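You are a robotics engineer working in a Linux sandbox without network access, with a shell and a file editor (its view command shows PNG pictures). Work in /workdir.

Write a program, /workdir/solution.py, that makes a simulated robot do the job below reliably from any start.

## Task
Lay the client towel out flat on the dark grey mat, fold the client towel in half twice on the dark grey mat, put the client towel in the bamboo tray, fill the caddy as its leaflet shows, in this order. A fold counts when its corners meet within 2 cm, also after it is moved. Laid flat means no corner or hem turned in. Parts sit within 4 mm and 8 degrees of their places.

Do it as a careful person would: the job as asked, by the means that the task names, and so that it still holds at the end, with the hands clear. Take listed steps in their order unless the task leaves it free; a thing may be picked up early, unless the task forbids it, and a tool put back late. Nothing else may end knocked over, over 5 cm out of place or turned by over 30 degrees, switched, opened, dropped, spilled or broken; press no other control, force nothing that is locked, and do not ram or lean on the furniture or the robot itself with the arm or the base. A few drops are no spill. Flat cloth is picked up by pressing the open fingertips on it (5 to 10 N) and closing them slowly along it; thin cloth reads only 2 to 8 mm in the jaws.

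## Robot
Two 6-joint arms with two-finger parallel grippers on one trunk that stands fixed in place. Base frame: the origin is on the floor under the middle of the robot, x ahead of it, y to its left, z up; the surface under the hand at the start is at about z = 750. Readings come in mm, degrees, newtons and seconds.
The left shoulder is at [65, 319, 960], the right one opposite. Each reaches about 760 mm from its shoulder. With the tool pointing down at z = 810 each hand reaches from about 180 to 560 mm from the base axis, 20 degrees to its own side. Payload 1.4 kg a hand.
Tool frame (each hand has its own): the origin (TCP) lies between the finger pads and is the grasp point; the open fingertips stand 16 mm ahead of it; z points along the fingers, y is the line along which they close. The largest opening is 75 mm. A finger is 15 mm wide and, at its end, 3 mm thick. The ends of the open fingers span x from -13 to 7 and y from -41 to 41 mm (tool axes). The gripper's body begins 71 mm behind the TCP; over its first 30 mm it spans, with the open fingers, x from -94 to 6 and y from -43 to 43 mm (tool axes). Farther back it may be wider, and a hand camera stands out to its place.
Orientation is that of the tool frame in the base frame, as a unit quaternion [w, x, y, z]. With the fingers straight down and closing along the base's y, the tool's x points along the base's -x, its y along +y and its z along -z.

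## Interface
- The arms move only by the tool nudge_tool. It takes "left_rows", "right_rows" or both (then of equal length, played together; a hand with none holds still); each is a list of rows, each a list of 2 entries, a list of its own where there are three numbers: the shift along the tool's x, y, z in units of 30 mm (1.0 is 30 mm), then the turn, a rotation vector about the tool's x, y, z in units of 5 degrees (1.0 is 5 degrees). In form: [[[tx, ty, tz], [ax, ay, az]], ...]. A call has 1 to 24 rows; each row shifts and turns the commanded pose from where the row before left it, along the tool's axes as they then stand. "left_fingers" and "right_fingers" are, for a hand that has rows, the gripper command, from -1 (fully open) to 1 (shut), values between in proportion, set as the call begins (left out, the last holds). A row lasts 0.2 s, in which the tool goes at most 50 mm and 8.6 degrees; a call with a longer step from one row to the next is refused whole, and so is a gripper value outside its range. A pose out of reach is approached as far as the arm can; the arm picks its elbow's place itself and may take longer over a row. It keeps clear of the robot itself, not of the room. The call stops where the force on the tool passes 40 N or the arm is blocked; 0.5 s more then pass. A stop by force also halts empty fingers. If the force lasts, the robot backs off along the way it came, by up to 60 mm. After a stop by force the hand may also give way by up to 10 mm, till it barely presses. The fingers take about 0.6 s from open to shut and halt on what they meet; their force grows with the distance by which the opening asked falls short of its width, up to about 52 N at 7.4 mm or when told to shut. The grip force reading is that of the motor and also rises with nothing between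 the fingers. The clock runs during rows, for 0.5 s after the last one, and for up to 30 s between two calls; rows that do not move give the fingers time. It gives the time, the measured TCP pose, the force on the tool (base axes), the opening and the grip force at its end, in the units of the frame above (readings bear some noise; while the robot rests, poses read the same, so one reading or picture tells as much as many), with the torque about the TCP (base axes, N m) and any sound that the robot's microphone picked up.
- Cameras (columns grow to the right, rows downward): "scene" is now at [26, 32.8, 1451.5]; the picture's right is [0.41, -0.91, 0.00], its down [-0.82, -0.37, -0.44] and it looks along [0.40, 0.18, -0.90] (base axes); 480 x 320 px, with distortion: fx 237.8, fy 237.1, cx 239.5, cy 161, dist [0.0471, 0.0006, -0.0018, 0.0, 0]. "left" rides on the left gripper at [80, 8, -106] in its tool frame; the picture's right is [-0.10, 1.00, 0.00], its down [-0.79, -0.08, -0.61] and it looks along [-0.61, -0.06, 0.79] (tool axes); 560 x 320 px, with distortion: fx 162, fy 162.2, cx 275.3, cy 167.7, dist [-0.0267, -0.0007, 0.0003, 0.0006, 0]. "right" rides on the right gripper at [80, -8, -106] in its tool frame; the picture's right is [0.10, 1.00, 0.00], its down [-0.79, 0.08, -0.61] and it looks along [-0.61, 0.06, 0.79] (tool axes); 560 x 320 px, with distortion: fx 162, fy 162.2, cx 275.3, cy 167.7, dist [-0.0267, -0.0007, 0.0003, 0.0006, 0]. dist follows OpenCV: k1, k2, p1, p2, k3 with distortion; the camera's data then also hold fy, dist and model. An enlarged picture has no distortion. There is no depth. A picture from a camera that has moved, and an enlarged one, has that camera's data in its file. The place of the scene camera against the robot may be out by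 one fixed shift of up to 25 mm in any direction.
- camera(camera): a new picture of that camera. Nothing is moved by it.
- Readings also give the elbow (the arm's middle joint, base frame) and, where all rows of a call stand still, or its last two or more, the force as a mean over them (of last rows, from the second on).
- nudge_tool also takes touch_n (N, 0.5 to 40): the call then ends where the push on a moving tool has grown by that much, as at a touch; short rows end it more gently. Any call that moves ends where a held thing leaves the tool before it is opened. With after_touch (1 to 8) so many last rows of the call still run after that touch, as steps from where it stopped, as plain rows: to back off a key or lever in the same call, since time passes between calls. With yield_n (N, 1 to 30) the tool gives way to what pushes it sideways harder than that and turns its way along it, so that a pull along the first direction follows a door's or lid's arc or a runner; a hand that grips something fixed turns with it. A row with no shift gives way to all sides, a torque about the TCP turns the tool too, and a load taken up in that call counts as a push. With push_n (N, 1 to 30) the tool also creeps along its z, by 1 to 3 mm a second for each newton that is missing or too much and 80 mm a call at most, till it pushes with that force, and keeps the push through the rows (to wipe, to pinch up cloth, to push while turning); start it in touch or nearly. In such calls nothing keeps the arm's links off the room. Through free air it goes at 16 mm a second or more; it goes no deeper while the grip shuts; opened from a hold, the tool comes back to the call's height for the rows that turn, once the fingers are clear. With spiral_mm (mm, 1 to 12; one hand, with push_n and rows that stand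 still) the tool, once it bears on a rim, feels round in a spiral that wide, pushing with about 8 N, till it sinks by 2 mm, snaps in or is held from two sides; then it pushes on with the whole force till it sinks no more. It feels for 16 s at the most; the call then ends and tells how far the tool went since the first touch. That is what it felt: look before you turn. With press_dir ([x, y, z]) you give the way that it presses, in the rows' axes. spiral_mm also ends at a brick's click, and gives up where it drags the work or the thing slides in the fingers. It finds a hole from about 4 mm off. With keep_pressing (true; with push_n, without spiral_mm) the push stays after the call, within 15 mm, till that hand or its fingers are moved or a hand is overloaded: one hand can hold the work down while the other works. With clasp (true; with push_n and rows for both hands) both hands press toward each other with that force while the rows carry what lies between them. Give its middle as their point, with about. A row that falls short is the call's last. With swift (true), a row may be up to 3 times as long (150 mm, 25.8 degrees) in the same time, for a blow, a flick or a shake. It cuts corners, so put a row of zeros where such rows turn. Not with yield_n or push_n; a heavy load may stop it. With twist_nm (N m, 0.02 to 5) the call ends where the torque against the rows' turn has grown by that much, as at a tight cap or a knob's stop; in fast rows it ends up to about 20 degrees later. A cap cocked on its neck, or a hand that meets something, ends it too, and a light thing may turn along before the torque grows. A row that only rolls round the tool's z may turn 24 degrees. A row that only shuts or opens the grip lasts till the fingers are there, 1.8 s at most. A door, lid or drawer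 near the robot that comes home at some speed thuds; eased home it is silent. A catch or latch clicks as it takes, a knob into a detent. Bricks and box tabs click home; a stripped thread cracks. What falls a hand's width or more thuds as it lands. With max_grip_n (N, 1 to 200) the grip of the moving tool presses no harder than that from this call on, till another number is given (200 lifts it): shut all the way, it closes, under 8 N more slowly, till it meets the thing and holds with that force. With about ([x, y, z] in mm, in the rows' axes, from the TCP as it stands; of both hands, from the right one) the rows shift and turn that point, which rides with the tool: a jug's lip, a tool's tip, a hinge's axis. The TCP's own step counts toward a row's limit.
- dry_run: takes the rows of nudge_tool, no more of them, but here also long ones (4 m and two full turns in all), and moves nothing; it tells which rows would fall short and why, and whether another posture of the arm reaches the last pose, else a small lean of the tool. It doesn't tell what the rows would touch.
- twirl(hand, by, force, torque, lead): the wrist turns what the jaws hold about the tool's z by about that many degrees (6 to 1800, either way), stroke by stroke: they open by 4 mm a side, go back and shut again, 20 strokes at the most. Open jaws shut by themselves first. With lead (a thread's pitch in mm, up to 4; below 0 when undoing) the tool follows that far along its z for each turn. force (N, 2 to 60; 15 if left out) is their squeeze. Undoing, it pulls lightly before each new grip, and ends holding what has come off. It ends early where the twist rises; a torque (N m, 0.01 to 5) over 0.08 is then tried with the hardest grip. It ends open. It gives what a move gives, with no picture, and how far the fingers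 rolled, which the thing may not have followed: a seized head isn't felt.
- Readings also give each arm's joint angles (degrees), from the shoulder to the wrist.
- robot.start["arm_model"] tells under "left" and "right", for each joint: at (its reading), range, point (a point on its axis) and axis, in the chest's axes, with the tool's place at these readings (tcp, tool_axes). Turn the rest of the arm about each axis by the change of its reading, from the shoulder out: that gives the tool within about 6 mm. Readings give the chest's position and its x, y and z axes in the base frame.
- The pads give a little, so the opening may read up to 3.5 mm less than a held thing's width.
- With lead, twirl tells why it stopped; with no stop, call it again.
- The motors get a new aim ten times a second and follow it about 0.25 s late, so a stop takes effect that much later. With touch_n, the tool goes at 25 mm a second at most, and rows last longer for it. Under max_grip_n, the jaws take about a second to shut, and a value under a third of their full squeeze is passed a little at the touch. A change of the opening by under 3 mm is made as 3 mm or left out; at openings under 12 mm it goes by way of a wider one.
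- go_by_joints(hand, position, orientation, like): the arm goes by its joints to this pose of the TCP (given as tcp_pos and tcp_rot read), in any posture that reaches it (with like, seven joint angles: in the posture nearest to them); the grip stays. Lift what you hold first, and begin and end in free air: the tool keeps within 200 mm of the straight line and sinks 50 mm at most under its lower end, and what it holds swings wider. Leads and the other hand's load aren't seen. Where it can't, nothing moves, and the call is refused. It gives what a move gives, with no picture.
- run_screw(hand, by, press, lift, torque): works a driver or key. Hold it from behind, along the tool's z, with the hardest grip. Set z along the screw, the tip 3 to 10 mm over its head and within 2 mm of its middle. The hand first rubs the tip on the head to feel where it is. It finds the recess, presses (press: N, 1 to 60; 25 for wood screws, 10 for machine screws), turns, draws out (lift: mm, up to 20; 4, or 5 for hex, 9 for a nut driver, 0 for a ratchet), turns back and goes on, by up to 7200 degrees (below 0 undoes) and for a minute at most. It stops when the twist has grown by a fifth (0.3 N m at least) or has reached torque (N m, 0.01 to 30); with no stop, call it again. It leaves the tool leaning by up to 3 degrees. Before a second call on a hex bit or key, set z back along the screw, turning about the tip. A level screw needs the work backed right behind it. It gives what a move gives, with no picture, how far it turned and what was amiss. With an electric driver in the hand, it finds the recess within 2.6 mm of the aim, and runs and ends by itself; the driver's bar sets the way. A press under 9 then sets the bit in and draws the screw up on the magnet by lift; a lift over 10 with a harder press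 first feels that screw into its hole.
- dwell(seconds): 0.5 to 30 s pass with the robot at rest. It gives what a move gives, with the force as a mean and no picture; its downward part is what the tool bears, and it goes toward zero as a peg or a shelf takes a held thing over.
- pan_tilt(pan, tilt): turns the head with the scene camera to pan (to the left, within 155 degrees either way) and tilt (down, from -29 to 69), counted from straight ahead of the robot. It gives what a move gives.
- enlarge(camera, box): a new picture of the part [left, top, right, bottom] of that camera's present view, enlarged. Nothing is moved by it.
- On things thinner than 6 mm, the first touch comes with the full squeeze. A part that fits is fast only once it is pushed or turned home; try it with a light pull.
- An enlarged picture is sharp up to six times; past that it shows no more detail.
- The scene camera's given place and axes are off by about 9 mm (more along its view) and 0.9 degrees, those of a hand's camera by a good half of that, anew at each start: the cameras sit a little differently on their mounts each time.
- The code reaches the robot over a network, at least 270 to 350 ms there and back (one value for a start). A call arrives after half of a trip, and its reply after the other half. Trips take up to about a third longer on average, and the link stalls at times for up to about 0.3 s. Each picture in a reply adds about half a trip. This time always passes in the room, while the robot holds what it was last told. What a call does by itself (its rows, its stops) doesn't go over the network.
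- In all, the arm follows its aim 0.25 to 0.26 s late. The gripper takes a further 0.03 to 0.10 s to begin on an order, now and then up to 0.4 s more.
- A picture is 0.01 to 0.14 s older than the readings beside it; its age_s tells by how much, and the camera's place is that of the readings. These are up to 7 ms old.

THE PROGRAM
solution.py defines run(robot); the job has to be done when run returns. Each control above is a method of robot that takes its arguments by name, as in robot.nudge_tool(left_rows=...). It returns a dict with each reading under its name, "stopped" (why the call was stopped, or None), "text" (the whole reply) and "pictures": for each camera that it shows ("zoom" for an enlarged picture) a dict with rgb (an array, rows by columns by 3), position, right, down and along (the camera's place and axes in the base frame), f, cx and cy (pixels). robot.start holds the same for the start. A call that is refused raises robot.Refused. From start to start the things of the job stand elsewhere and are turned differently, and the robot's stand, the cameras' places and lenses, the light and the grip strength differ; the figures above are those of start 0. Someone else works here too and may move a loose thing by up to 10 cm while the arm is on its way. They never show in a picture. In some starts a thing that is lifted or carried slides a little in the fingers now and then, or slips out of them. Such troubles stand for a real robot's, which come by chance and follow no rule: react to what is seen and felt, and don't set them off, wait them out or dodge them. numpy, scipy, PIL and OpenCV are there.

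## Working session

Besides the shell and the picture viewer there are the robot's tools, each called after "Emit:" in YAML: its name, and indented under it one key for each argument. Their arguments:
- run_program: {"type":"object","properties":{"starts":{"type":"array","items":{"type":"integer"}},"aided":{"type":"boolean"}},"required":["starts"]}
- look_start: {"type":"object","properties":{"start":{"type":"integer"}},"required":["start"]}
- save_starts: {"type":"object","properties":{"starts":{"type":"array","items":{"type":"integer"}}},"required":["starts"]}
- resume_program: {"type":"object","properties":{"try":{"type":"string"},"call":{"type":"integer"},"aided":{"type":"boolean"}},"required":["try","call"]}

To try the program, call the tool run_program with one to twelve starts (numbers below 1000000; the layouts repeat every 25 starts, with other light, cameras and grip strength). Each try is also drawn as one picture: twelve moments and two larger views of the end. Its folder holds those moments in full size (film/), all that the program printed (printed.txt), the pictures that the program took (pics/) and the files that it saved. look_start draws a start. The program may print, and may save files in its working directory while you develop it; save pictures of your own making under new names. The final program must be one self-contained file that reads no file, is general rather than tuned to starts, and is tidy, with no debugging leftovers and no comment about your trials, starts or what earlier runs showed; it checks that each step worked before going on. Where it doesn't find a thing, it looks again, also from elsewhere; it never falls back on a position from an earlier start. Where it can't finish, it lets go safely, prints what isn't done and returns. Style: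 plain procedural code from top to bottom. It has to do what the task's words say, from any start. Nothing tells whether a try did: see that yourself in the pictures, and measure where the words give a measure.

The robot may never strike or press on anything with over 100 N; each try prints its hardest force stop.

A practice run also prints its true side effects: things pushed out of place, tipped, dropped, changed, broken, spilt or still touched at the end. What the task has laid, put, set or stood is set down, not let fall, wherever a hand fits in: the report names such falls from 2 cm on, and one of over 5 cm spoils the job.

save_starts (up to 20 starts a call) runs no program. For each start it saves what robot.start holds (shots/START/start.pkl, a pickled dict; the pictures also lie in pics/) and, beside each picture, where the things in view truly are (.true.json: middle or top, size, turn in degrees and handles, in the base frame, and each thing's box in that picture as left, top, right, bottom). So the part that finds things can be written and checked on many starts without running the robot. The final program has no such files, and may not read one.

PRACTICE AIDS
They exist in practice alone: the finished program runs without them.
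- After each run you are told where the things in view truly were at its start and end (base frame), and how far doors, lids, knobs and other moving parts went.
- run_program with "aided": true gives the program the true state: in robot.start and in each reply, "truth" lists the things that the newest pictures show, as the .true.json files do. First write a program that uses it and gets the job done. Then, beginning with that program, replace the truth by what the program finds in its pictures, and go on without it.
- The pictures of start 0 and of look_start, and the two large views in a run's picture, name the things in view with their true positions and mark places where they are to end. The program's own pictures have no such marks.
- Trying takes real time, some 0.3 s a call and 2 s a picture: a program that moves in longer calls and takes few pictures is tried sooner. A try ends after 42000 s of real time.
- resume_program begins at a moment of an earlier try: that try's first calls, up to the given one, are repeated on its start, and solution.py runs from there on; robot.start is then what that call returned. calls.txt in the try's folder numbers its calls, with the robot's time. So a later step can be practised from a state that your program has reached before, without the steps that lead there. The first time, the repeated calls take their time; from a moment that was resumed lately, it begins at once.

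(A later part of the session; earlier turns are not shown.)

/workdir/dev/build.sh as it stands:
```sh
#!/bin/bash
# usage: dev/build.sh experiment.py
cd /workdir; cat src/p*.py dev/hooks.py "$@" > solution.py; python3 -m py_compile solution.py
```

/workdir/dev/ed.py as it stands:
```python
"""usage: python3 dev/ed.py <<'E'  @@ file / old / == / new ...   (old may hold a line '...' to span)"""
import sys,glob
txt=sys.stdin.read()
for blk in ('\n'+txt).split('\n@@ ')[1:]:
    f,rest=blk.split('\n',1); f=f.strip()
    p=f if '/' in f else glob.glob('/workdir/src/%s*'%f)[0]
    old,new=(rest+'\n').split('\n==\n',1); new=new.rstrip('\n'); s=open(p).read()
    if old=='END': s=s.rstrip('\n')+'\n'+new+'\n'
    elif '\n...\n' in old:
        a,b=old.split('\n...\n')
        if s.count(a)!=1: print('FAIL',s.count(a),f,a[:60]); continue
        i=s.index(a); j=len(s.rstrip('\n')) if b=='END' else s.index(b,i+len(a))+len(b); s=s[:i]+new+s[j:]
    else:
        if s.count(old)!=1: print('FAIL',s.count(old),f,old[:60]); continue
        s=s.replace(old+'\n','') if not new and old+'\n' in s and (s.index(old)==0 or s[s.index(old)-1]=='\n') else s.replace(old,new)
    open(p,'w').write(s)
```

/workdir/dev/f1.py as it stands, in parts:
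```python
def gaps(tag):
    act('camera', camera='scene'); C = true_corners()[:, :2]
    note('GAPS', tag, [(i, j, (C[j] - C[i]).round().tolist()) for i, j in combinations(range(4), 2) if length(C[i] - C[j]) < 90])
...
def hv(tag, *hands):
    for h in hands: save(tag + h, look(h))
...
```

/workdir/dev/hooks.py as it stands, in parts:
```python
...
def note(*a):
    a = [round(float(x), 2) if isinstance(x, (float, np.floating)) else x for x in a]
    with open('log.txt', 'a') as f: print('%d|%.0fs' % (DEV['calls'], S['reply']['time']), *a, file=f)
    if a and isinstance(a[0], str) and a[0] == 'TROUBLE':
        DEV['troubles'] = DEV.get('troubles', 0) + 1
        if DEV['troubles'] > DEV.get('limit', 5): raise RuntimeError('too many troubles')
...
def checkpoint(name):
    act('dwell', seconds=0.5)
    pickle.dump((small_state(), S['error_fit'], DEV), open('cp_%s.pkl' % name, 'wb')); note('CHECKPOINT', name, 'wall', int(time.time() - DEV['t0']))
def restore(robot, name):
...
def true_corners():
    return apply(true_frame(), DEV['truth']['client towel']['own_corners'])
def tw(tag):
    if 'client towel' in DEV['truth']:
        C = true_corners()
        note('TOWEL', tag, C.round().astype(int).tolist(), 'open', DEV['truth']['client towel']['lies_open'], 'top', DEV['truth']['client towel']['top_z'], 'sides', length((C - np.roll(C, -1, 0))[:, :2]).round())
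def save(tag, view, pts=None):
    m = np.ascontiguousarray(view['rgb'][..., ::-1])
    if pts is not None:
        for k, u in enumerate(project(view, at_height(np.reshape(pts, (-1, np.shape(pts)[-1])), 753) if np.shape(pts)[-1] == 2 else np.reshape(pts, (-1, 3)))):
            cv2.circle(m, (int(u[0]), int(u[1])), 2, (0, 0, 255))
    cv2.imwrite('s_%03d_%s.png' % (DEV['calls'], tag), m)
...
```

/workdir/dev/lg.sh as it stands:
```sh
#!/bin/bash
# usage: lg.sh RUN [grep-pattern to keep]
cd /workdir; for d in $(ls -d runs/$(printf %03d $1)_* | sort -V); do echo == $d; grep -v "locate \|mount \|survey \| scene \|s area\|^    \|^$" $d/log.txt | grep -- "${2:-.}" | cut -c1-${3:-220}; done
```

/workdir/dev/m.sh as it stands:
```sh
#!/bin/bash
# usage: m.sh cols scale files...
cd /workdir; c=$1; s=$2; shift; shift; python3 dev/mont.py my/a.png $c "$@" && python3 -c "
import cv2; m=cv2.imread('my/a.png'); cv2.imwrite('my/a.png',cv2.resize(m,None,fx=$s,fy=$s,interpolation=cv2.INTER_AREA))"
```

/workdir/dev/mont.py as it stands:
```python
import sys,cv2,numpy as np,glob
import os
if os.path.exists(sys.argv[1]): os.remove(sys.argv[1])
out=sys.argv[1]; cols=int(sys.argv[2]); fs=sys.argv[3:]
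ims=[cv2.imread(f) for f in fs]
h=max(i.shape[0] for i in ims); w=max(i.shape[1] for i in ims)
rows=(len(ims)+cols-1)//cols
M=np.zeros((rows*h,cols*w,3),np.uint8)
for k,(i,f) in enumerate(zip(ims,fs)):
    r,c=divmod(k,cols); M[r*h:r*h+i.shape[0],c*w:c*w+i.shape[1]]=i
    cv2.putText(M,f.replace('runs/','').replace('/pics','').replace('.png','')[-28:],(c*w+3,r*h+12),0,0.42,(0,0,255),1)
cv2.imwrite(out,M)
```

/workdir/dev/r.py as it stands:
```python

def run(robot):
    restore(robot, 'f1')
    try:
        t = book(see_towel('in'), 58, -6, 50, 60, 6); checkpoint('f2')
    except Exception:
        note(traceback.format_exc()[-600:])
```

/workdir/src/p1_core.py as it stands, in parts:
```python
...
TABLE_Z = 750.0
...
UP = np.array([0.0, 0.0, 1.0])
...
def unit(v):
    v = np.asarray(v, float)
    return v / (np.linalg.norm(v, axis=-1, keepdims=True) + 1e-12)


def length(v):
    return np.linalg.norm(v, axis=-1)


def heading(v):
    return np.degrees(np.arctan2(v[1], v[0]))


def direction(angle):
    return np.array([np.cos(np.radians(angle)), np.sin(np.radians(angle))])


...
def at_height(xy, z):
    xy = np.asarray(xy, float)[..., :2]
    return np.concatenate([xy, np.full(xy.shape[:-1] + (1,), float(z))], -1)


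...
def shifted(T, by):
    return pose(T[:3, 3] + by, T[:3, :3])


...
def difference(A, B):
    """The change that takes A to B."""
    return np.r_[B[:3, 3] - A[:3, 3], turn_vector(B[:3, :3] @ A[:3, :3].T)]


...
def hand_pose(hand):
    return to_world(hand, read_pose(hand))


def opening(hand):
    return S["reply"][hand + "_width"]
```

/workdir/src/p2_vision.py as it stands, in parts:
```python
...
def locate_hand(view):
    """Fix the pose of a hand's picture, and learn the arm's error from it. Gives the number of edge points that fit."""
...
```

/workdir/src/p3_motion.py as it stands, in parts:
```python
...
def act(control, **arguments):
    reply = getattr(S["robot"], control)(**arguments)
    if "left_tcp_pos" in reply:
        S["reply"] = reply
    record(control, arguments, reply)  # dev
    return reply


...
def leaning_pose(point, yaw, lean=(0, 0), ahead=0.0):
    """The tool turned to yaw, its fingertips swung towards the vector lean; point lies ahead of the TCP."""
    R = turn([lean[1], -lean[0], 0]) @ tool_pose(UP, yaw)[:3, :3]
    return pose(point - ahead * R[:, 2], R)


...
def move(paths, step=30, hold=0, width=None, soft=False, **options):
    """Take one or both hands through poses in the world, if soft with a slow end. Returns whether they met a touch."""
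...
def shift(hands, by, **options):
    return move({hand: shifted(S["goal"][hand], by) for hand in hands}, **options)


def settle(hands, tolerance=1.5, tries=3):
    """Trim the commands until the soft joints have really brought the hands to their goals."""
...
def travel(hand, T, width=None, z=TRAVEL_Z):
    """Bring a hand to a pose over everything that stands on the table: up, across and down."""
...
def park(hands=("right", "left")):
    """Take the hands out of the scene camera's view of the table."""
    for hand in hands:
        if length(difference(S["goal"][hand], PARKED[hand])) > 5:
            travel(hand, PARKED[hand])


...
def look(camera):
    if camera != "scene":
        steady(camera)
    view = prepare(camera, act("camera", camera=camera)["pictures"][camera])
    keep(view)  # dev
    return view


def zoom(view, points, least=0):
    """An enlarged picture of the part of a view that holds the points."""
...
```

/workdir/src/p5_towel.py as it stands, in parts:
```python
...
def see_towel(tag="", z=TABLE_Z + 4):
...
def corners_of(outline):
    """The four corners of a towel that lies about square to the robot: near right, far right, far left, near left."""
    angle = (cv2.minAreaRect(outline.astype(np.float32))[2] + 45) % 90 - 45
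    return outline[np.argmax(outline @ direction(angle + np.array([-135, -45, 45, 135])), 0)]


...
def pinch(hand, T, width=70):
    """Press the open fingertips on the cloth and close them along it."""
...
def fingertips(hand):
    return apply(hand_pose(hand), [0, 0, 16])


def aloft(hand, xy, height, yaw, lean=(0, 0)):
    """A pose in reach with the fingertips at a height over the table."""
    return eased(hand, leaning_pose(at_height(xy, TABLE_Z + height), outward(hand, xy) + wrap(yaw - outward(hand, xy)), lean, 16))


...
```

View /workdir/my/a.png

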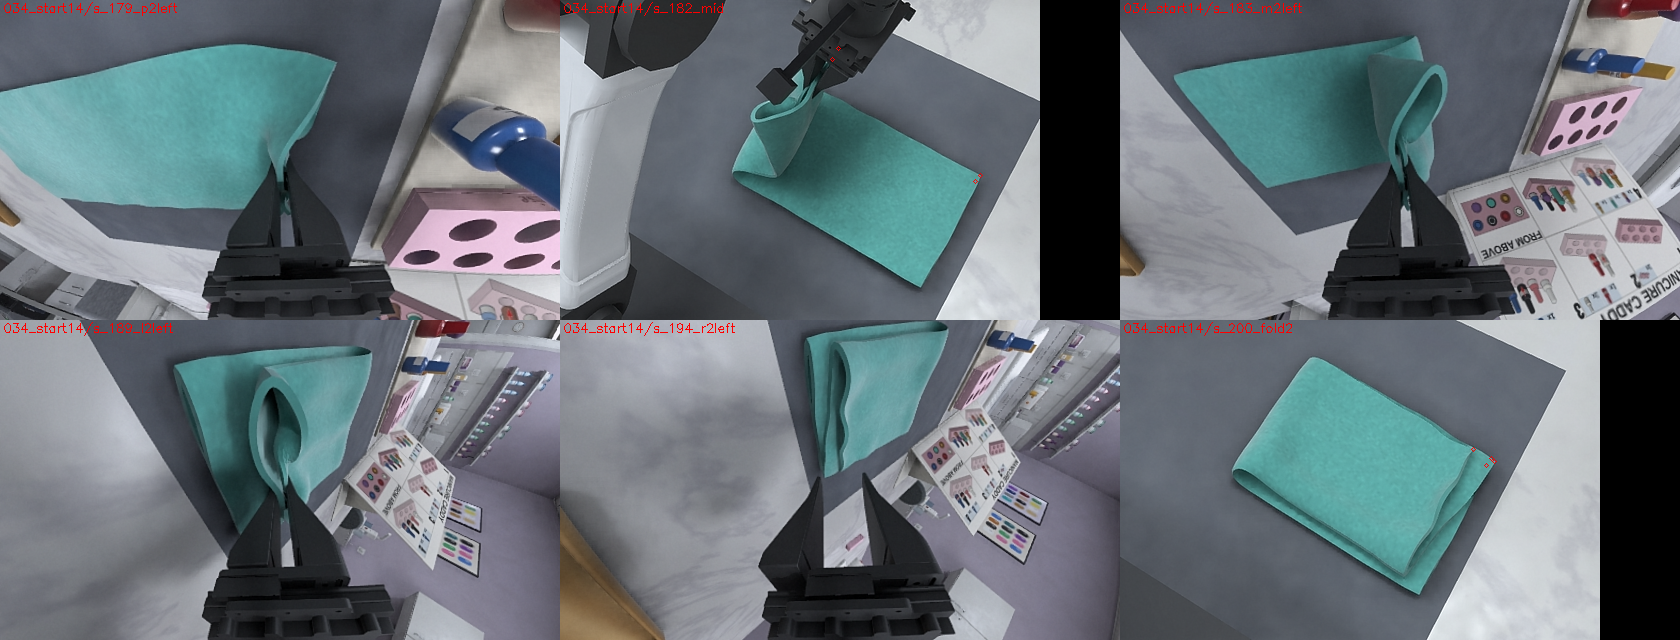

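```bash
cd /workdir && python3 dev/ed.py <<'E'
@@ dev/f1.py
END
==
def ends_of(t, side):
    nr, fr, fl, nl = corners_of(t['outline']); way = unit(fl + nl - fr - nr); yaw = heading(way) - 90
    O = t['outline']; O = O[abs((O - fl) @ direction(yaw) + side) < 8]; a, b = O[np.argmin(O @ way)], O[np.argmax(O @ way)]
    a, b = (p - direction(yaw) * ((p - fl) @ direction(yaw) + side) for p in (a, b)); note('ends', a, b)
    return a, b, way, yaw
def lowtip(xy, z, yaw, way, lean, width):
    T = leaning_pose(at_height(xy, z), yaw, lean * way, 16)
    return shifted(T, T[:3, 1] * np.sign(T[:2, 1] @ way) * (width / 2 + 3))
def spatula(t, lean=55, width=36, deep=30, side=60, lean1=10):
    a, b, way, yaw = ends_of(t, side); L = length(b - a); h = 'left'
    T = lowtip(a - 14 * way, TABLE_Z, yaw, way, lean, width)
    travel(h, shifted(T, 70 * UP), width=width); locate_hand(look(h))
    move({h: shifted(T, 18 * UP)}, soft=True); settle([h], 2)
    move({h: shifted(T, -12 * UP)}, step=4, touch_n=6); note('touch', difference(T, hand_pose(h))); down = (-T[2, :3]).tolist()
    shift([h], 0, hold=3, push_n=4, press_dir=down, keep_pressing=True); hv('s0', h)
    shift([h], at_height((14 + deep) * way, 0), step=5, push_n=4, press_dir=down); note('slid', difference(T, hand_pose(h))); hv('s1', h); tw('slid')
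    z = TABLE_Z + hand_pose(h)[2, 3] - T[2, 3]
    move({h: lowtip(a + deep * way, z + 2, yaw, way, lean, width)}, width=0, hold=4, max_grip_n=200); hv('p2', h); note('w', opening(h)); tw('shut')
    path = [aloft(h, a + s * way, z, yaw, l * way) for s, z, l in ((55, 50, lean), (110, 105, 35), (L / 2, 135, 10), (L - 110, 105, -lean1), (L - 70, 60, -lean1), (L - 38, 24, -lean1))]
    move({h: path[:3]}, step=14); hv('m2', h); note('w', opening(h)); tw('mid')
    move({h: path[3:]}, step=14, soft=True); settle([h], 2); hv('l2', h); tw('laid')
    shift([h], 0, hold=2, width=40)
    move({h: shifted(path[-1], at_height(40 * way, 20))}, step=8); hv('r2', h); tw('out')
    park(); t = see_towel('fold2'); gaps('fold2'); return t
E
sed -i "s/book(see_towel('in'), .*);/spatula(see_towel('in'));/" dev/r.py; dev/build.sh dev/f1.py dev/r.py
```

```text
(no output)
```

Emit:
resume_program:
  try: "032_start14"
  call: 169
  aided: true

```text
start 14: the program ran to its end; ended at 425 s after 37 calls; force stops 0; side effects: towel tray was pushed out of place; picture: runs/035_start14/film.png
truly, at the start (base frame, mm): client towel middle [292.0, 234.0, 778.0], its own corners [[223.0, 158.0, 753.0], [306.0, 264.0, 753.0], [402.0, 325.0, 753.0], [206.0, 173.0, 775.0]], 18% lying open; dark grey mat top [380.0, 300.0, 750.0], turned -90.0 degrees; bamboo tray top [384.0, -39.0, 754.0], turned -118.0 degrees; manicure caddy middle [455.0, 650.0, 770.0], turned -90.0 degrees; base coat bottle middle [224.0, 488.0, 764.0], turned 0.0 degrees; cherry polish bottle middle [287.0, 572.0, 797.0], turned 179.0 degrees; top coat bottle middle [225.0, 688.0, 797.0], turned 82.0 degrees; nail prep bottle middle [347.0, 562.0, 797.0], turned -108.0 degrees; small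 oil bottle middle [363.0, 645.0, 797.0], turned 28.0 degrees; hand cream tube middle [220.0, 637.0, 800.0], turned -129.0 degrees; nail dusting brush middle [290.0, 625.0, 796.0], turned -48.0 degrees; bamboo tray middle [384.0, -39.0, 760.0], turned -118.0 degrees; caddy board middle [355.0, 650.0, 754.0], turned -90.0 degrees
truly, at the end (base frame, mm): client towel middle [372.0, 376.0, 762.0], its own corners [[435.0, 460.0, 766.0], [443.0, 473.0, 757.0], [436.0, 482.0, 753.0], [435.0, 443.0, 773.0]], 27% lying open; dark grey mat top [380.0, 300.0, 750.0], turned -90.0 degrees; bamboo tray top [384.0, -242.0, 754.0], turned -118.0 degrees; manicure caddy middle [455.0, 650.0, 770.0], turned -90.0 degrees; base coat bottle middle [222.0, 487.0, 764.0], turned -22.0 degrees; cherry polish bottle middle [287.0, 572.0, 797.0], turned 179.0 degrees; top coat bottle middle [225.0, 688.0, 797.0], turned 82.0 degrees; nail prep bottle middle [347.0, 562.0, 797.0], turned -108.0 degrees; small oil bottle middle [363.0, 645.0, 797.0], turned 28.0 degrees; hand cream tube middle [220.0, 637.0, 800.0], turned -129.0 degrees; nail dusting brush middle [290.0, 625.0, 796.0], turned -48.0 degrees; bamboo tray middle [384.0, -242.0, 760.0], turned -118.0 degrees; caddy board middle [355.0, 650.0, 754.0], turned -90.0 degrees
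```

```bash
cd /workdir; dev/lg.sh 35; dev/m.sh 3 1 $(ls runs/035_*/s_*.png | tail -n +2)
```

```text
== runs/035_start14
169|356s restored /workdir/runs/032_start14/cp_f1.pkl 0.8
171|356s TOWEL in [[441, 70, 758], [441, 455, 757], [433, 464, 753], [435, 74, 753]] open 0.52 top 768.0 sides [385.  12. 390.   7.]
171|356s SEEN 0.54 [([295, 75], 96), ([444, 70], 100), ([442, 459], 110), ([300, 469], 91)]
171|356s ends [380.8  67. ] [381.7 466. ]
180|380s touch [ -0.1   1.    3.   -8.7 -12.7  -6.3]
182|383s       swinging [0.  0.1 0.4] [47.6, 73.6, 0.0, 46.4, 89.3, 129.3, 56.1]
185|388s slid [ -3.5  38.9   2.8 -10.4 -12.9  -4.6]
186|389s       swinging [0.  0.5 0. ] [43.8, 62.3, 0.0, 67.7, 75.4, 129.1, 52.7]
188|391s TOWEL slid [[435, 78, 756], [441, 455, 757], [433, 464, 753], [431, 84, 753]] open 0.5 top 768.0 sides [377.  12. 380.   7.]
191|396s w 3.8
191|396s TOWEL shut [[425, 87, 758], [441, 455, 757], [433, 464, 753], [421, 90, 753]] open 0.49 top 780.0 sides [369.  12. 374.   5.]
193|400s w 3.5
193|400s TOWEL mid [[439, 281, 857], [441, 455, 757], [433, 464, 753], [433, 270, 865]] open 0.33 top 906.0 sides [174.  12. 194.  13.]
196|407s TOWEL laid [[430, 447, 768], [442, 460, 757], [435, 469, 753], [429, 428, 771]] open 0.27 top 806.0 sides [18. 11. 42. 19.]
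199|413s TOWEL out [[433, 447, 766], [441, 460, 757], [434, 469, 753], [433, 430, 773]] open 0.27 top 782.0 sides [15. 11. 39. 17.]
204|421s TOWEL fold2 [[433, 447, 766], [441, 460, 757], [434, 469, 753], [433, 430, 773]] open 0.27 top 782.0 sides [15. 11. 39. 17.]
204|421s SEEN 0.28 [([301, 272], 103), ([457, 276], 110), ([444, 463], 108), ([297, 469], 92)]
205|421s GAPS fold2 [(0, 1, [8.0, 13.0]), (0, 2, [1.0, 22.0]), (0, 3, [0.0, -17.0]), (1, 2, [-7.0, 9.0]), (1, 3, [-7.0, -30.0]), (2, 3, [-0.0, -39.0])]
206|424s CHECKPOINT f2 wall 128
```

View /workdir/my/a.png

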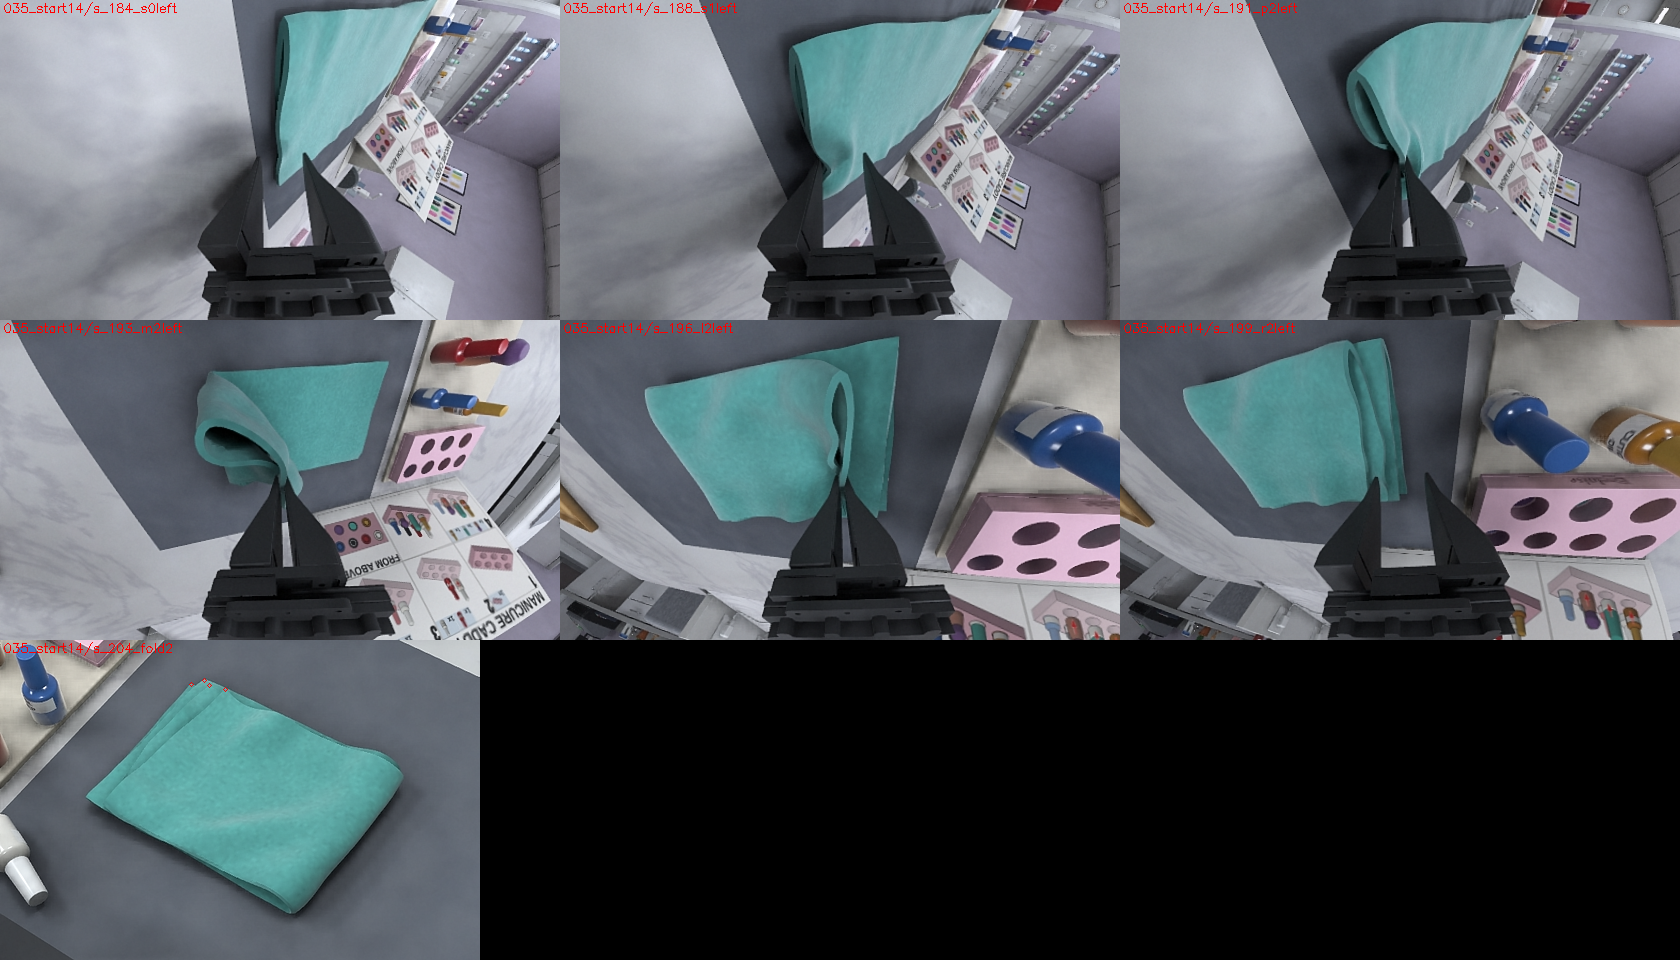

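```bash
cd /workdir && python3 dev/ed.py <<'E'
@@ dev/f1.py
END
==
def hz(tag, h, least=190):
    v = look(h); save(tag, zoom(v, fingertips(h), least=least))
def edge_grip(h, a, way, lean, width, deep, lift, more, tag=''):
    yaw = heading(way) - 90
    T = lowtip(a - 12 * way, TABLE_Z, yaw, way, lean, width)
    move({h: shifted(T, 16 * UP)}, soft=True, width=width); settle([h], 2)
    move({h: shifted(T, -12 * UP)}, step=4, touch_n=6); down = (-T[2, :3]).tolist()
    shift([h], 0, hold=3, push_n=4, press_dir=down, keep_pressing=True)
    shift([h], at_height((12 + deep) * way, 0), step=5, push_n=4, press_dir=down); d = difference(T, hand_pose(h)); hz(tag + 'a', h)
    z = TABLE_Z + hand_pose(h)[2, 3] - T[2, 3]
    T = lowtip(a + (deep + more) * way, z + 2 + lift, yaw, way, lean, width)
    if lift: move({h: T}, step=5)
    move({h: T}, width=0, hold=4, max_grip_n=200); note('GRIP', tag, lean, width, deep, lift, more, 'slid', d, 'w', opening(h))
def grips(t, trials, side=45):
    a, b, way, yaw = ends_of(t, side); h = 'right'
    travel(h, shifted(lowtip(a - 14 * way, TABLE_Z, yaw, way, 45, 40), 70 * UP), width=75); locate_hand(look(h))
    for k, (lean, width, deep, lift, more) in enumerate(trials):
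        act('camera', camera='scene'); C = true_corners(); p = np.array([a[0], C[:, 1].min() - 3]); tw('before')
        edge_grip(h, p, way, lean, width, deep, lift, more, str(k))
        move({h: aloft(h, p + 45 * way, 80, yaw, 25 * way)}, step=14); hz('%db' % k, h); note('  lifted w', opening(h), (true_corners()[[0, 3]] - fingertips(h)).ravel())
        move({h: [aloft(h, a + s * way, z, yaw, 40 * way) for s, z in ((20, 40), (5 - 2 * k, 14))]}, step=14)
        shift([h], 0, hold=2, width=24); shift([h], at_height(-45 * way, 30), step=12)
E
cat > dev/r.py <<'E'

def run(robot):
    restore(robot, 'f1')
    try:
        grips(see_towel('in'), [(55, 36, 30, 0, 0), (64, 50, 35, 0, 0), (64, 40, 25, 12, 15), (55, 60, 35, 0, 0), (40, 40, 25, 0, 0), (40, 40, 25, 15, 10), (25, 40, 15, 0, 0), (25, 40, 20, 15, 10), (12, 45, 3, 0, 0), (64, 20, 35, 0, 0)])
    except Exception:
        note(traceback.format_exc()[-600:])
E
dev/build.sh dev/f1.py dev/r.py
```

```text
(no output)
```

Emit:
resume_program:
  try: "032_start14"
  call: 169
  aided: true

```text
start 14: the program ran to its end; ended at 636 s after 170 calls; force stops 0; side effects: towel tray was pushed out of place; client towel is still touched; picture: runs/036_start14/film.png
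truly, at the start (base frame, mm): client towel middle [292.0, 234.0, 778.0], its own corners [[223.0, 158.0, 753.0], [306.0, 264.0, 753.0], [402.0, 325.0, 753.0], [206.0, 173.0, 775.0]], 18% lying open; dark grey mat top [380.0, 300.0, 750.0], turned -90.0 degrees; bamboo tray top [384.0, -39.0, 754.0], turned -118.0 degrees; manicure caddy middle [455.0, 650.0, 770.0], turned -90.0 degrees; base coat bottle middle [224.0, 488.0, 764.0], turned 0.0 degrees; cherry polish bottle middle [287.0, 572.0, 797.0], turned 179.0 degrees; top coat bottle middle [225.0, 688.0, 797.0], turned 82.0 degrees; nail prep bottle middle [347.0, 562.0, 797.0], turned -108.0 degrees; small oil bottle middle [363.0, 645.0, 797.0], turned 28.0 degrees; hand cream tube middle [220.0, 637.0, 800.0], turned -129.0 degrees; nail dusting brush middle [290.0, 625.0, 796.0], turned -48.0 degrees; bamboo tray middle [384.0, -39.0, 760.0], turned -118.0 degrees; caddy board middle [355.0, 650.0, 754.0], turned -90.0 degrees
truly, at the end (base frame, mm): client towel middle [384.0, 164.0, 761.0], its own corners [[440.0, 40.0, 781.0], [462.0, 339.0, 757.0], [454.0, 356.0, 754.0], [431.0, -2.0, 777.0]], 47% lying open; dark grey mat top [380.0, 300.0, 750.0], turned -90.0 degrees; bamboo tray top [384.0, -242.0, 754.0], turned -118.0 degrees; manicure caddy middle [455.0, 650.0, 770.0], turned -90.0 degrees; base coat bottle middle [222.0, 487.0, 764.0], turned -22.0 degrees; cherry polish bottle middle [287.0, 572.0, 797.0], turned 179.0 degrees; top coat bottle middle [225.0, 688.0, 797.0], turned 82.0 degrees; nail prep bottle middle [347.0, 562.0, 797.0], turned -108.0 degrees; small oil bottle middle [363.0, 645.0, 797.0], turned 28.0 degrees; hand cream tube middle [220.0, 637.0, 800.0],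 turned -129.0 degrees; nail dusting brush middle [290.0, 625.0, 796.0], turned -48.0 degrees; bamboo tray middle [384.0, -242.0, 760.0], turned -118.0 degrees; caddy board middle [355.0, 650.0, 754.0], turned -90.0 degrees
```

```bash
cd /workdir; dev/lg.sh 36 . 150 | grep -v swing; dev/m.sh 6 0.55 $(ls runs/036_*/s_*.png | tail -n +2)
```

```text
== runs/036_start14
169|356s restored /workdir/runs/032_start14/cp_f1.pkl 0.8
171|356s TOWEL in [[441, 70, 758], [441, 455, 757], [433, 464, 753], [435, 74, 753]] open 0.52 top 768.0 sides [385.  12. 390.   7.]
171|356s SEEN 0.54 [([295, 75], 96), ([444, 70], 100), ([442, 459], 110), ([300, 469], 91)]
171|356s ends [395.8  68. ] [396.7 466. ]
174|363s TOWEL before [[441, 70, 758], [441, 455, 757], [433, 464, 753], [435, 74, 753]] open 0.52 top 768.0 sides [385.  12. 390.   7.]
181|376s GRIP 0 55 36 30 0 0 slid [ 0.3 40.2  3.1  0.4  0.   0.7] w 6.8
186|381s   lifted w 6.0 [ 40.9  -8.2   7.9  28.9 -10.4 -10.1]
190|388s TOWEL before [[434, 46, 762], [451, 428, 757], [444, 439, 753], [428, 64, 753]] open 0.51 top 775.0 sides [383.  13. 376.  19.]
199|403s GRIP 1 64 50 35 0 0 slid [ 0.8 46.2  2.9  1.5 -0.1  1. ] w 6.0
204|409s   lifted w 6.0 [ 37.2 -10.3  14.8  27.2  -8.5  -8.2]
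208|416s TOWEL before [[428, 25, 757], [452, 417, 757], [446, 427, 753], [424, 36, 753]] open 0.49 top 781.0 sides [393.  12. 392.  11.]
216|431s GRIP 2 64 40 25 12 15 slid [ 0.1 36.4  3.3  1.7 -0.2  1. ] w 6.8
221|436s   lifted w 6.0 [ 29.1  -3.4  -1.   25.    1.5 -11. ]
225|444s TOWEL before [[429, 6, 802], [457, 384, 757], [451, 395, 753], [424, 17, 785]] open 0.49 top 810.0 sides [380.  13. 380.  12.]
232|457s GRIP 3 55 60 35 0 0 slid [-2.5 49.9  5.6  3.   0.8  1.8] w 7.5
235|459s   lifted w 7.2 [ 31.1  -3.7 -13.5  26.9   6.3 -22.5]
239|471s TOWEL before [[432, 21, 753], [458, 375, 757], [452, 385, 753], [429, 61, 753]] open 0.47 top 787.0 sides [356.  12. 325.  40.]
249|487s GRIP 4 40 40 25 0 0 slid [-0.8 37.8  3.4  1.  -0.5  1.1] w 8.5
254|492s   lifted w 8.2 [ 34.   -2.9  -3.   26.9   3.  -23. ]
258|504s TOWEL before [[432, 14, 790], [459, 364, 757], [451, 374, 753], [432, 33, 753]] open 0.47 top 811.0 sides [352.  12. 342.  19.]
267|520s GRIP 5 40 40 25 15 10 slid [-0.5 35.4  3.4  0.7  0.1  1.1] w 10.0
272|524s   lifted w 10.0 [ 34.6  -3.6  -4.4  33.5   2.4 -11.4]
276|532s TOWEL before [[432, 14, 778], [460, 352, 757], [454, 363, 754], [433, 28, 762]] open 0.47 top 808.0 sides [340.  13. 336.  14.]
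284|545s GRIP 6 25 40 15 0 0 slid [-1.  21.2  2.6 -1.9 -0.2  0.4] w 7.5
289|549s   lifted w 7.5 [ 38.2  -8.6   6.3  35.1  -2.6 -14.7]
293|561s TOWEL before [[433, 4, 792], [460, 352, 757], [454, 363, 754], [435, 14, 769]] open 0.48 top 818.0 sides [350.  13. 350.  10.]
302|576s GRIP 7 25 40 20 15 10 slid [-1.9 31.   6.2  0.1  0.4  0.7] w 4.5
305|578s   lifted w 4.5 [ 35.5  -2.8  -0.6  61.6 -60.3 -67.6]
309|586s TOWEL before [[446, 1, 780], [463, 331, 757], [455, 348, 754], [453, -38, 753]] open 0.49 top 809.0 sides [331.  19. 386.  39.]
318|601s GRIP 8 12 45 3 0 0 slid [-2.1 12.2  2.9 -0.3  0.5  1. ] w 8.2
321|602s   lifted w 7.8 [ 47.2   8.2  -7.2  37.8 -27.   -6.2]
325|610s TOWEL before [[447, 23, 785], [462, 326, 757], [454, 343, 754], [444, -15, 783]] open 0.46 top 810.0 sides [304.  19. 358.  38.]
333|625s GRIP 9 64 20 35 0 0 slid [-1.  46.3  3.1  2.1  0.1  1.2] w 8.0
336|628s   lifted w 7.8 [ 47.3  10.5  -7.7  42.8 -22.6   0.3]
```

View /workdir/my/a.png

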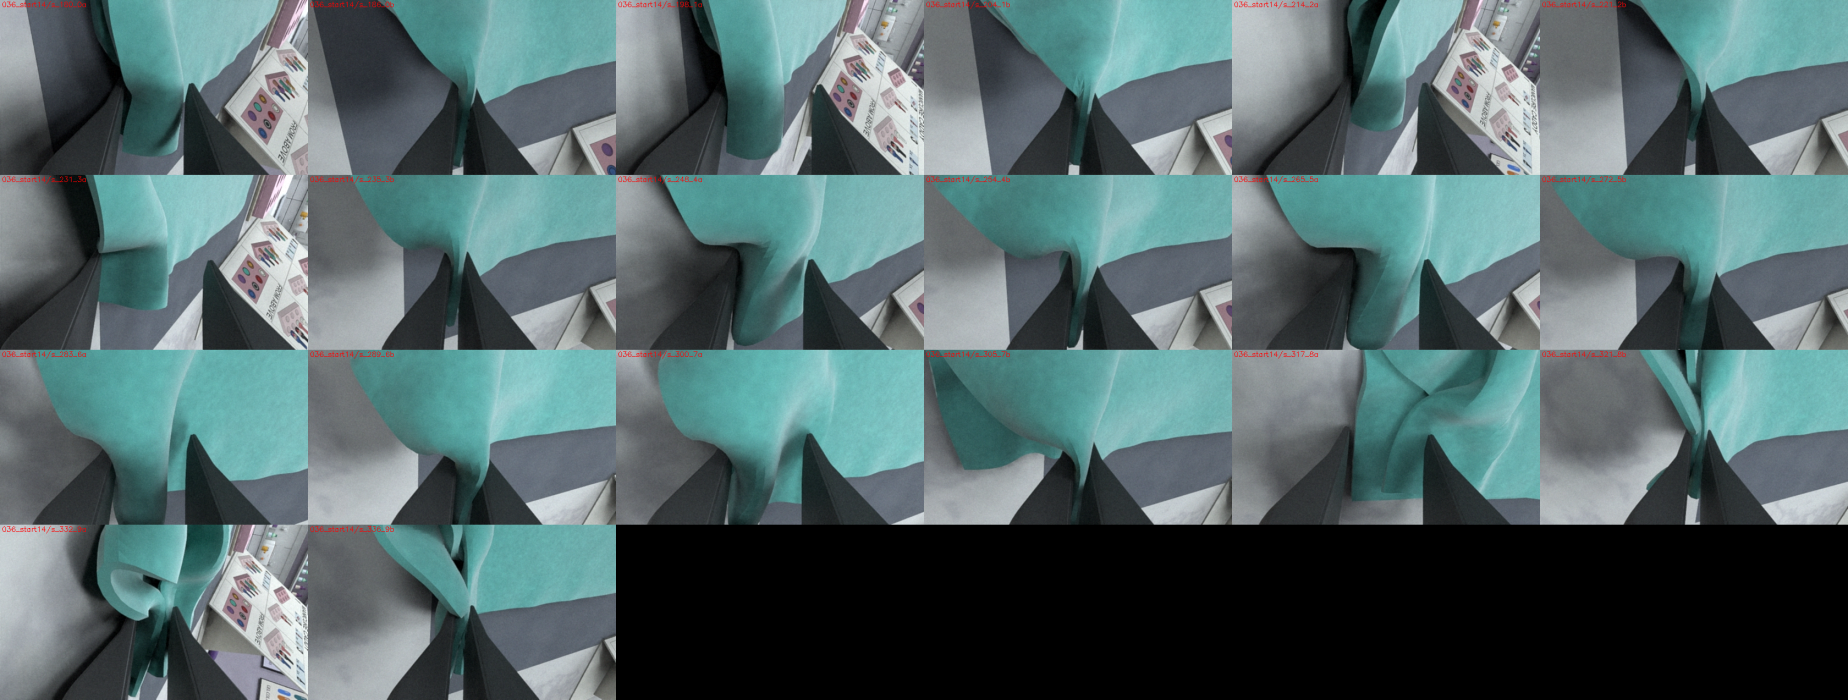

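```bash
cd /workdir && python3 dev/ed.py <<'E'
@@ dev/f1.py
END
==
def page(t, width=70, tail=5, side=55, lean=0, z=30):
    a, b, way, yaw = ends_of(t, side); h = 'left'
    pinch(h, leaning_pose(at_height(a + (tail + width / 2) * way, TABLE_Z), yaw, (0, 0), 16), width); hv('p2', h); tw('pinched')
    move({h: [aloft(h, a + s * way, zz, yaw) for s, zz in ((45, 40), (85, 100), (170, 125))]}, step=14); hv('m2', h); note('w', opening(h)); tw('mid')
    b = b + way * (np.sort(true_corners()[:, :2] @ way)[-2:].mean() + 3 - b @ way); g = width + tail
    path = [aloft(h, b - s * way, zz, yaw, -l * way) for s, zz, l in ((g + 60, 95, lean / 2), (g + 20, 58, lean), (g + 5, z, lean))]
    move({h: path}, step=14, soft=True); settle([h], 2); hv('l2', h); tw('laid')
    move({h: shifted(path[-1], at_height(32 * way, 0))}, step=11, width=75, hold=2); hv('o2', h); tw('opened')
    move({h: shifted(path[-1], at_height(85 * way, 4))}, step=8); hv('r2', h); tw('swept')
    park(); t = see_towel('fold2'); gaps('fold2'); return t
def rub(at, by, f=2):
    h = 'left'; T = leaning_pose(at_height(at, TABLE_Z), 0, (0, 0), 16)
    travel(h, shifted(T, 45 * UP), width=0); settle([h], 2)
    move({h: shifted(T, f * UP)}, step=4, soft=True); note('rub z', difference(T, hand_pose(h)))
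    shift([h], at_height(by, 0), step=3, hold=1); note('rub z', difference(T, hand_pose(h))); hv('rub', h); shift([h], 30 * UP, step=10); gaps('rubbed'); tw('rubbed')
E
cat > dev/r.py <<'E'

def run(robot):
    restore(robot, 'f1')
    try:
        t = page(see_towel('in')); checkpoint('f2')
        c = true_corners()[:, :2].mean(0)
        rub(c - [35, 45], [0, 15], 18); rub(c - [35, 45], [0, 15], 12)
    except Exception:
        note(traceback.format_exc()[-600:])
E
dev/build.sh dev/f1.py dev/r.py
```

```text
(no output)
```

Emit:
resume_program:
  try: "032_start14"
  call: 169
  aided: true

```text
start 14: the program ran to its end; ended at 437 s after 43 calls; force stops 0; side effects: towel tray was pushed out of place; picture: runs/037_start14/film.png
truly, at the start (base frame, mm): client towel middle [292.0, 234.0, 778.0], its own corners [[223.0, 158.0, 753.0], [306.0, 264.0, 753.0], [402.0, 325.0, 753.0], [206.0, 173.0, 775.0]], 18% lying open; dark grey mat top [380.0, 300.0, 750.0], turned -90.0 degrees; bamboo tray top [384.0, -39.0, 754.0], turned -118.0 degrees; manicure caddy middle [455.0, 650.0, 770.0], turned -90.0 degrees; base coat bottle middle [224.0, 488.0, 764.0], turned 0.0 degrees; cherry polish bottle middle [287.0, 572.0, 797.0], turned 179.0 degrees; top coat bottle middle [225.0, 688.0, 797.0], turned 82.0 degrees; nail prep bottle middle [347.0, 562.0, 797.0], turned -108.0 degrees; small oil bottle middle [363.0, 645.0, 797.0], turned 28.0 degrees; hand cream tube middle [220.0, 637.0, 800.0], turned -129.0 degrees; nail dusting brush middle [290.0, 625.0, 796.0], turned -48.0 degrees; bamboo tray middle [384.0, -39.0, 760.0], turned -118.0 degrees; caddy board middle [355.0, 650.0, 754.0], turned -90.0 degrees
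truly, at the end (base frame, mm): client towel middle [383.0, 397.0, 763.0], its own corners [[438.0, 507.0, 765.0], [444.0, 493.0, 758.0], [436.0, 503.0, 754.0], [446.0, 486.0, 770.0]], 26% lying open; dark grey mat top [380.0, 300.0, 750.0], turned -90.0 degrees; bamboo tray top [384.0, -242.0, 754.0], turned -118.0 degrees; manicure caddy middle [455.0, 650.0, 770.0], turned -90.0 degrees; base coat bottle middle [222.0, 487.0, 764.0], turned -22.0 degrees; cherry polish bottle middle [287.0, 572.0, 797.0], turned 179.0 degrees; top coat bottle middle [225.0, 688.0, 797.0], turned 82.0 degrees; nail prep bottle middle [347.0, 562.0, 797.0], turned -108.0 degrees; small oil bottle middle [363.0, 645.0, 797.0], turned 28.0 degrees; hand cream tube middle [220.0, 637.0, 800.0], turned -129.0 degrees; nail dusting brush middle [290.0, 625.0, 796.0], turned -48.0 degrees; caddy board middle [355.0, 650.0, 754.0], turned -90.0 degrees; bamboo tray middle [384.0, -242.0, 760.0], turned -118.0 degrees; caddy leaflet middle [652.0, 598.0, 883.0], turned -89.0 degrees
```

```bash
cd /workdir; dev/lg.sh 37 . 190 | grep -v swing | tail -n +5; dev/m.sh 4 0.8 $(ls runs/037_*/s_*.png | tail -n +2)
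```

```text
171|356s ends [385.8  67.1] [386.7 466. ]
178|376s pinch left [385.8 107.1 766. ] [-0.1  0.   0. ] [-0.7 -0.3  8.1] [-0.5  0.7  6.4] shut [-1.9  0.4  7.6] w 8.5
179|376s TOWEL pinched [[440, 92, 761], [443, 439, 757], [436, 449, 753], [432, 92, 753]] open 0.47 top 789.0 sides [347.  12. 357.   8.]
181|381s w 7.5
181|381s TOWEL mid [[445, 226, 870], [443, 439, 757], [436, 449, 753], [440, 232, 857]] open 0.31 top 901.0 sides [213.  12. 217.   8.]
185|389s TOWEL laid [[443, 352, 784], [444, 440, 757], [437, 450, 753], [439, 351, 775]] open 0.26 top 812.0 sides [88. 12. 99.  4.]
187|391s TOWEL opened [[445, 380, 790], [444, 439, 757], [437, 450, 753], [439, 362, 786]] open 0.26 top 809.0 sides [59. 13. 88. 19.]
189|394s TOWEL swept [[437, 473, 765], [442, 460, 757], [435, 469, 754], [427, 403, 801]] open 0.26 top 801.0 sides [14. 11. 67. 71.]
194|402s TOWEL fold2 [[437, 473, 765], [442, 459, 757], [435, 469, 754], [442, 451, 781]] open 0.26 top 788.0 sides [15. 12. 19. 23.]
194|402s SEEN 0.29 [([310, 273], 107), ([465, 280], 107), ([459, 467], 114), ([302, 465], 92)]
195|402s GAPS fold2 [(0, 1, [5.0, -14.0]), (0, 2, [-2.0, -4.0]), (0, 3, [5.0, -22.0]), (1, 2, [-7.0, 10.0]), (1, 3, [0.0, -8.0]), (2, 3, [7.0, -18.0])]
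196|406s CHECKPOINT f2 wall 148
200|417s rub z [-0.5 -0.2 18.7 -0.3  0.2 -0.2]
201|420s rub z [ 0.7 13.4 17.4 -0.3  0.1  0. ]
204|422s GAPS rubbed [(0, 1, [6.0, -14.0]), (0, 2, [-2.0, -4.0]), (0, 3, [8.0, -21.0]), (1, 2, [-8.0, 10.0]), (1, 3, [2.0, -7.0]), (2, 3, [10.0, -17.0])]
204|422s TOWEL rubbed [[438, 485, 765], [444, 471, 758], [436, 481, 754], [446, 464, 770]] open 0.26 top 786.0 sides [15. 13. 20. 22.]
208|432s rub z [-1.1 -1.6 13.2 -0.4  0.3 -0.1]
209|434s rub z [-2.1  9.1 12.6 -1.   0.5  1.2]
212|436s GAPS rubbed [(0, 1, [6.0, -14.0]), (0, 2, [-2.0, -4.0]), (0, 3, [8.0, -21.0]), (1, 2, [-8.0, 10.0]), (1, 3, [2.0, -7.0]), (2, 3, [10.0, -17.0])]
212|436s TOWEL rubbed [[435, 494, 765], [442, 480, 758], [433, 490, 754], [444, 473, 770]] open 0.26 top 784.0 sides [15. 13. 20. 22.]
```

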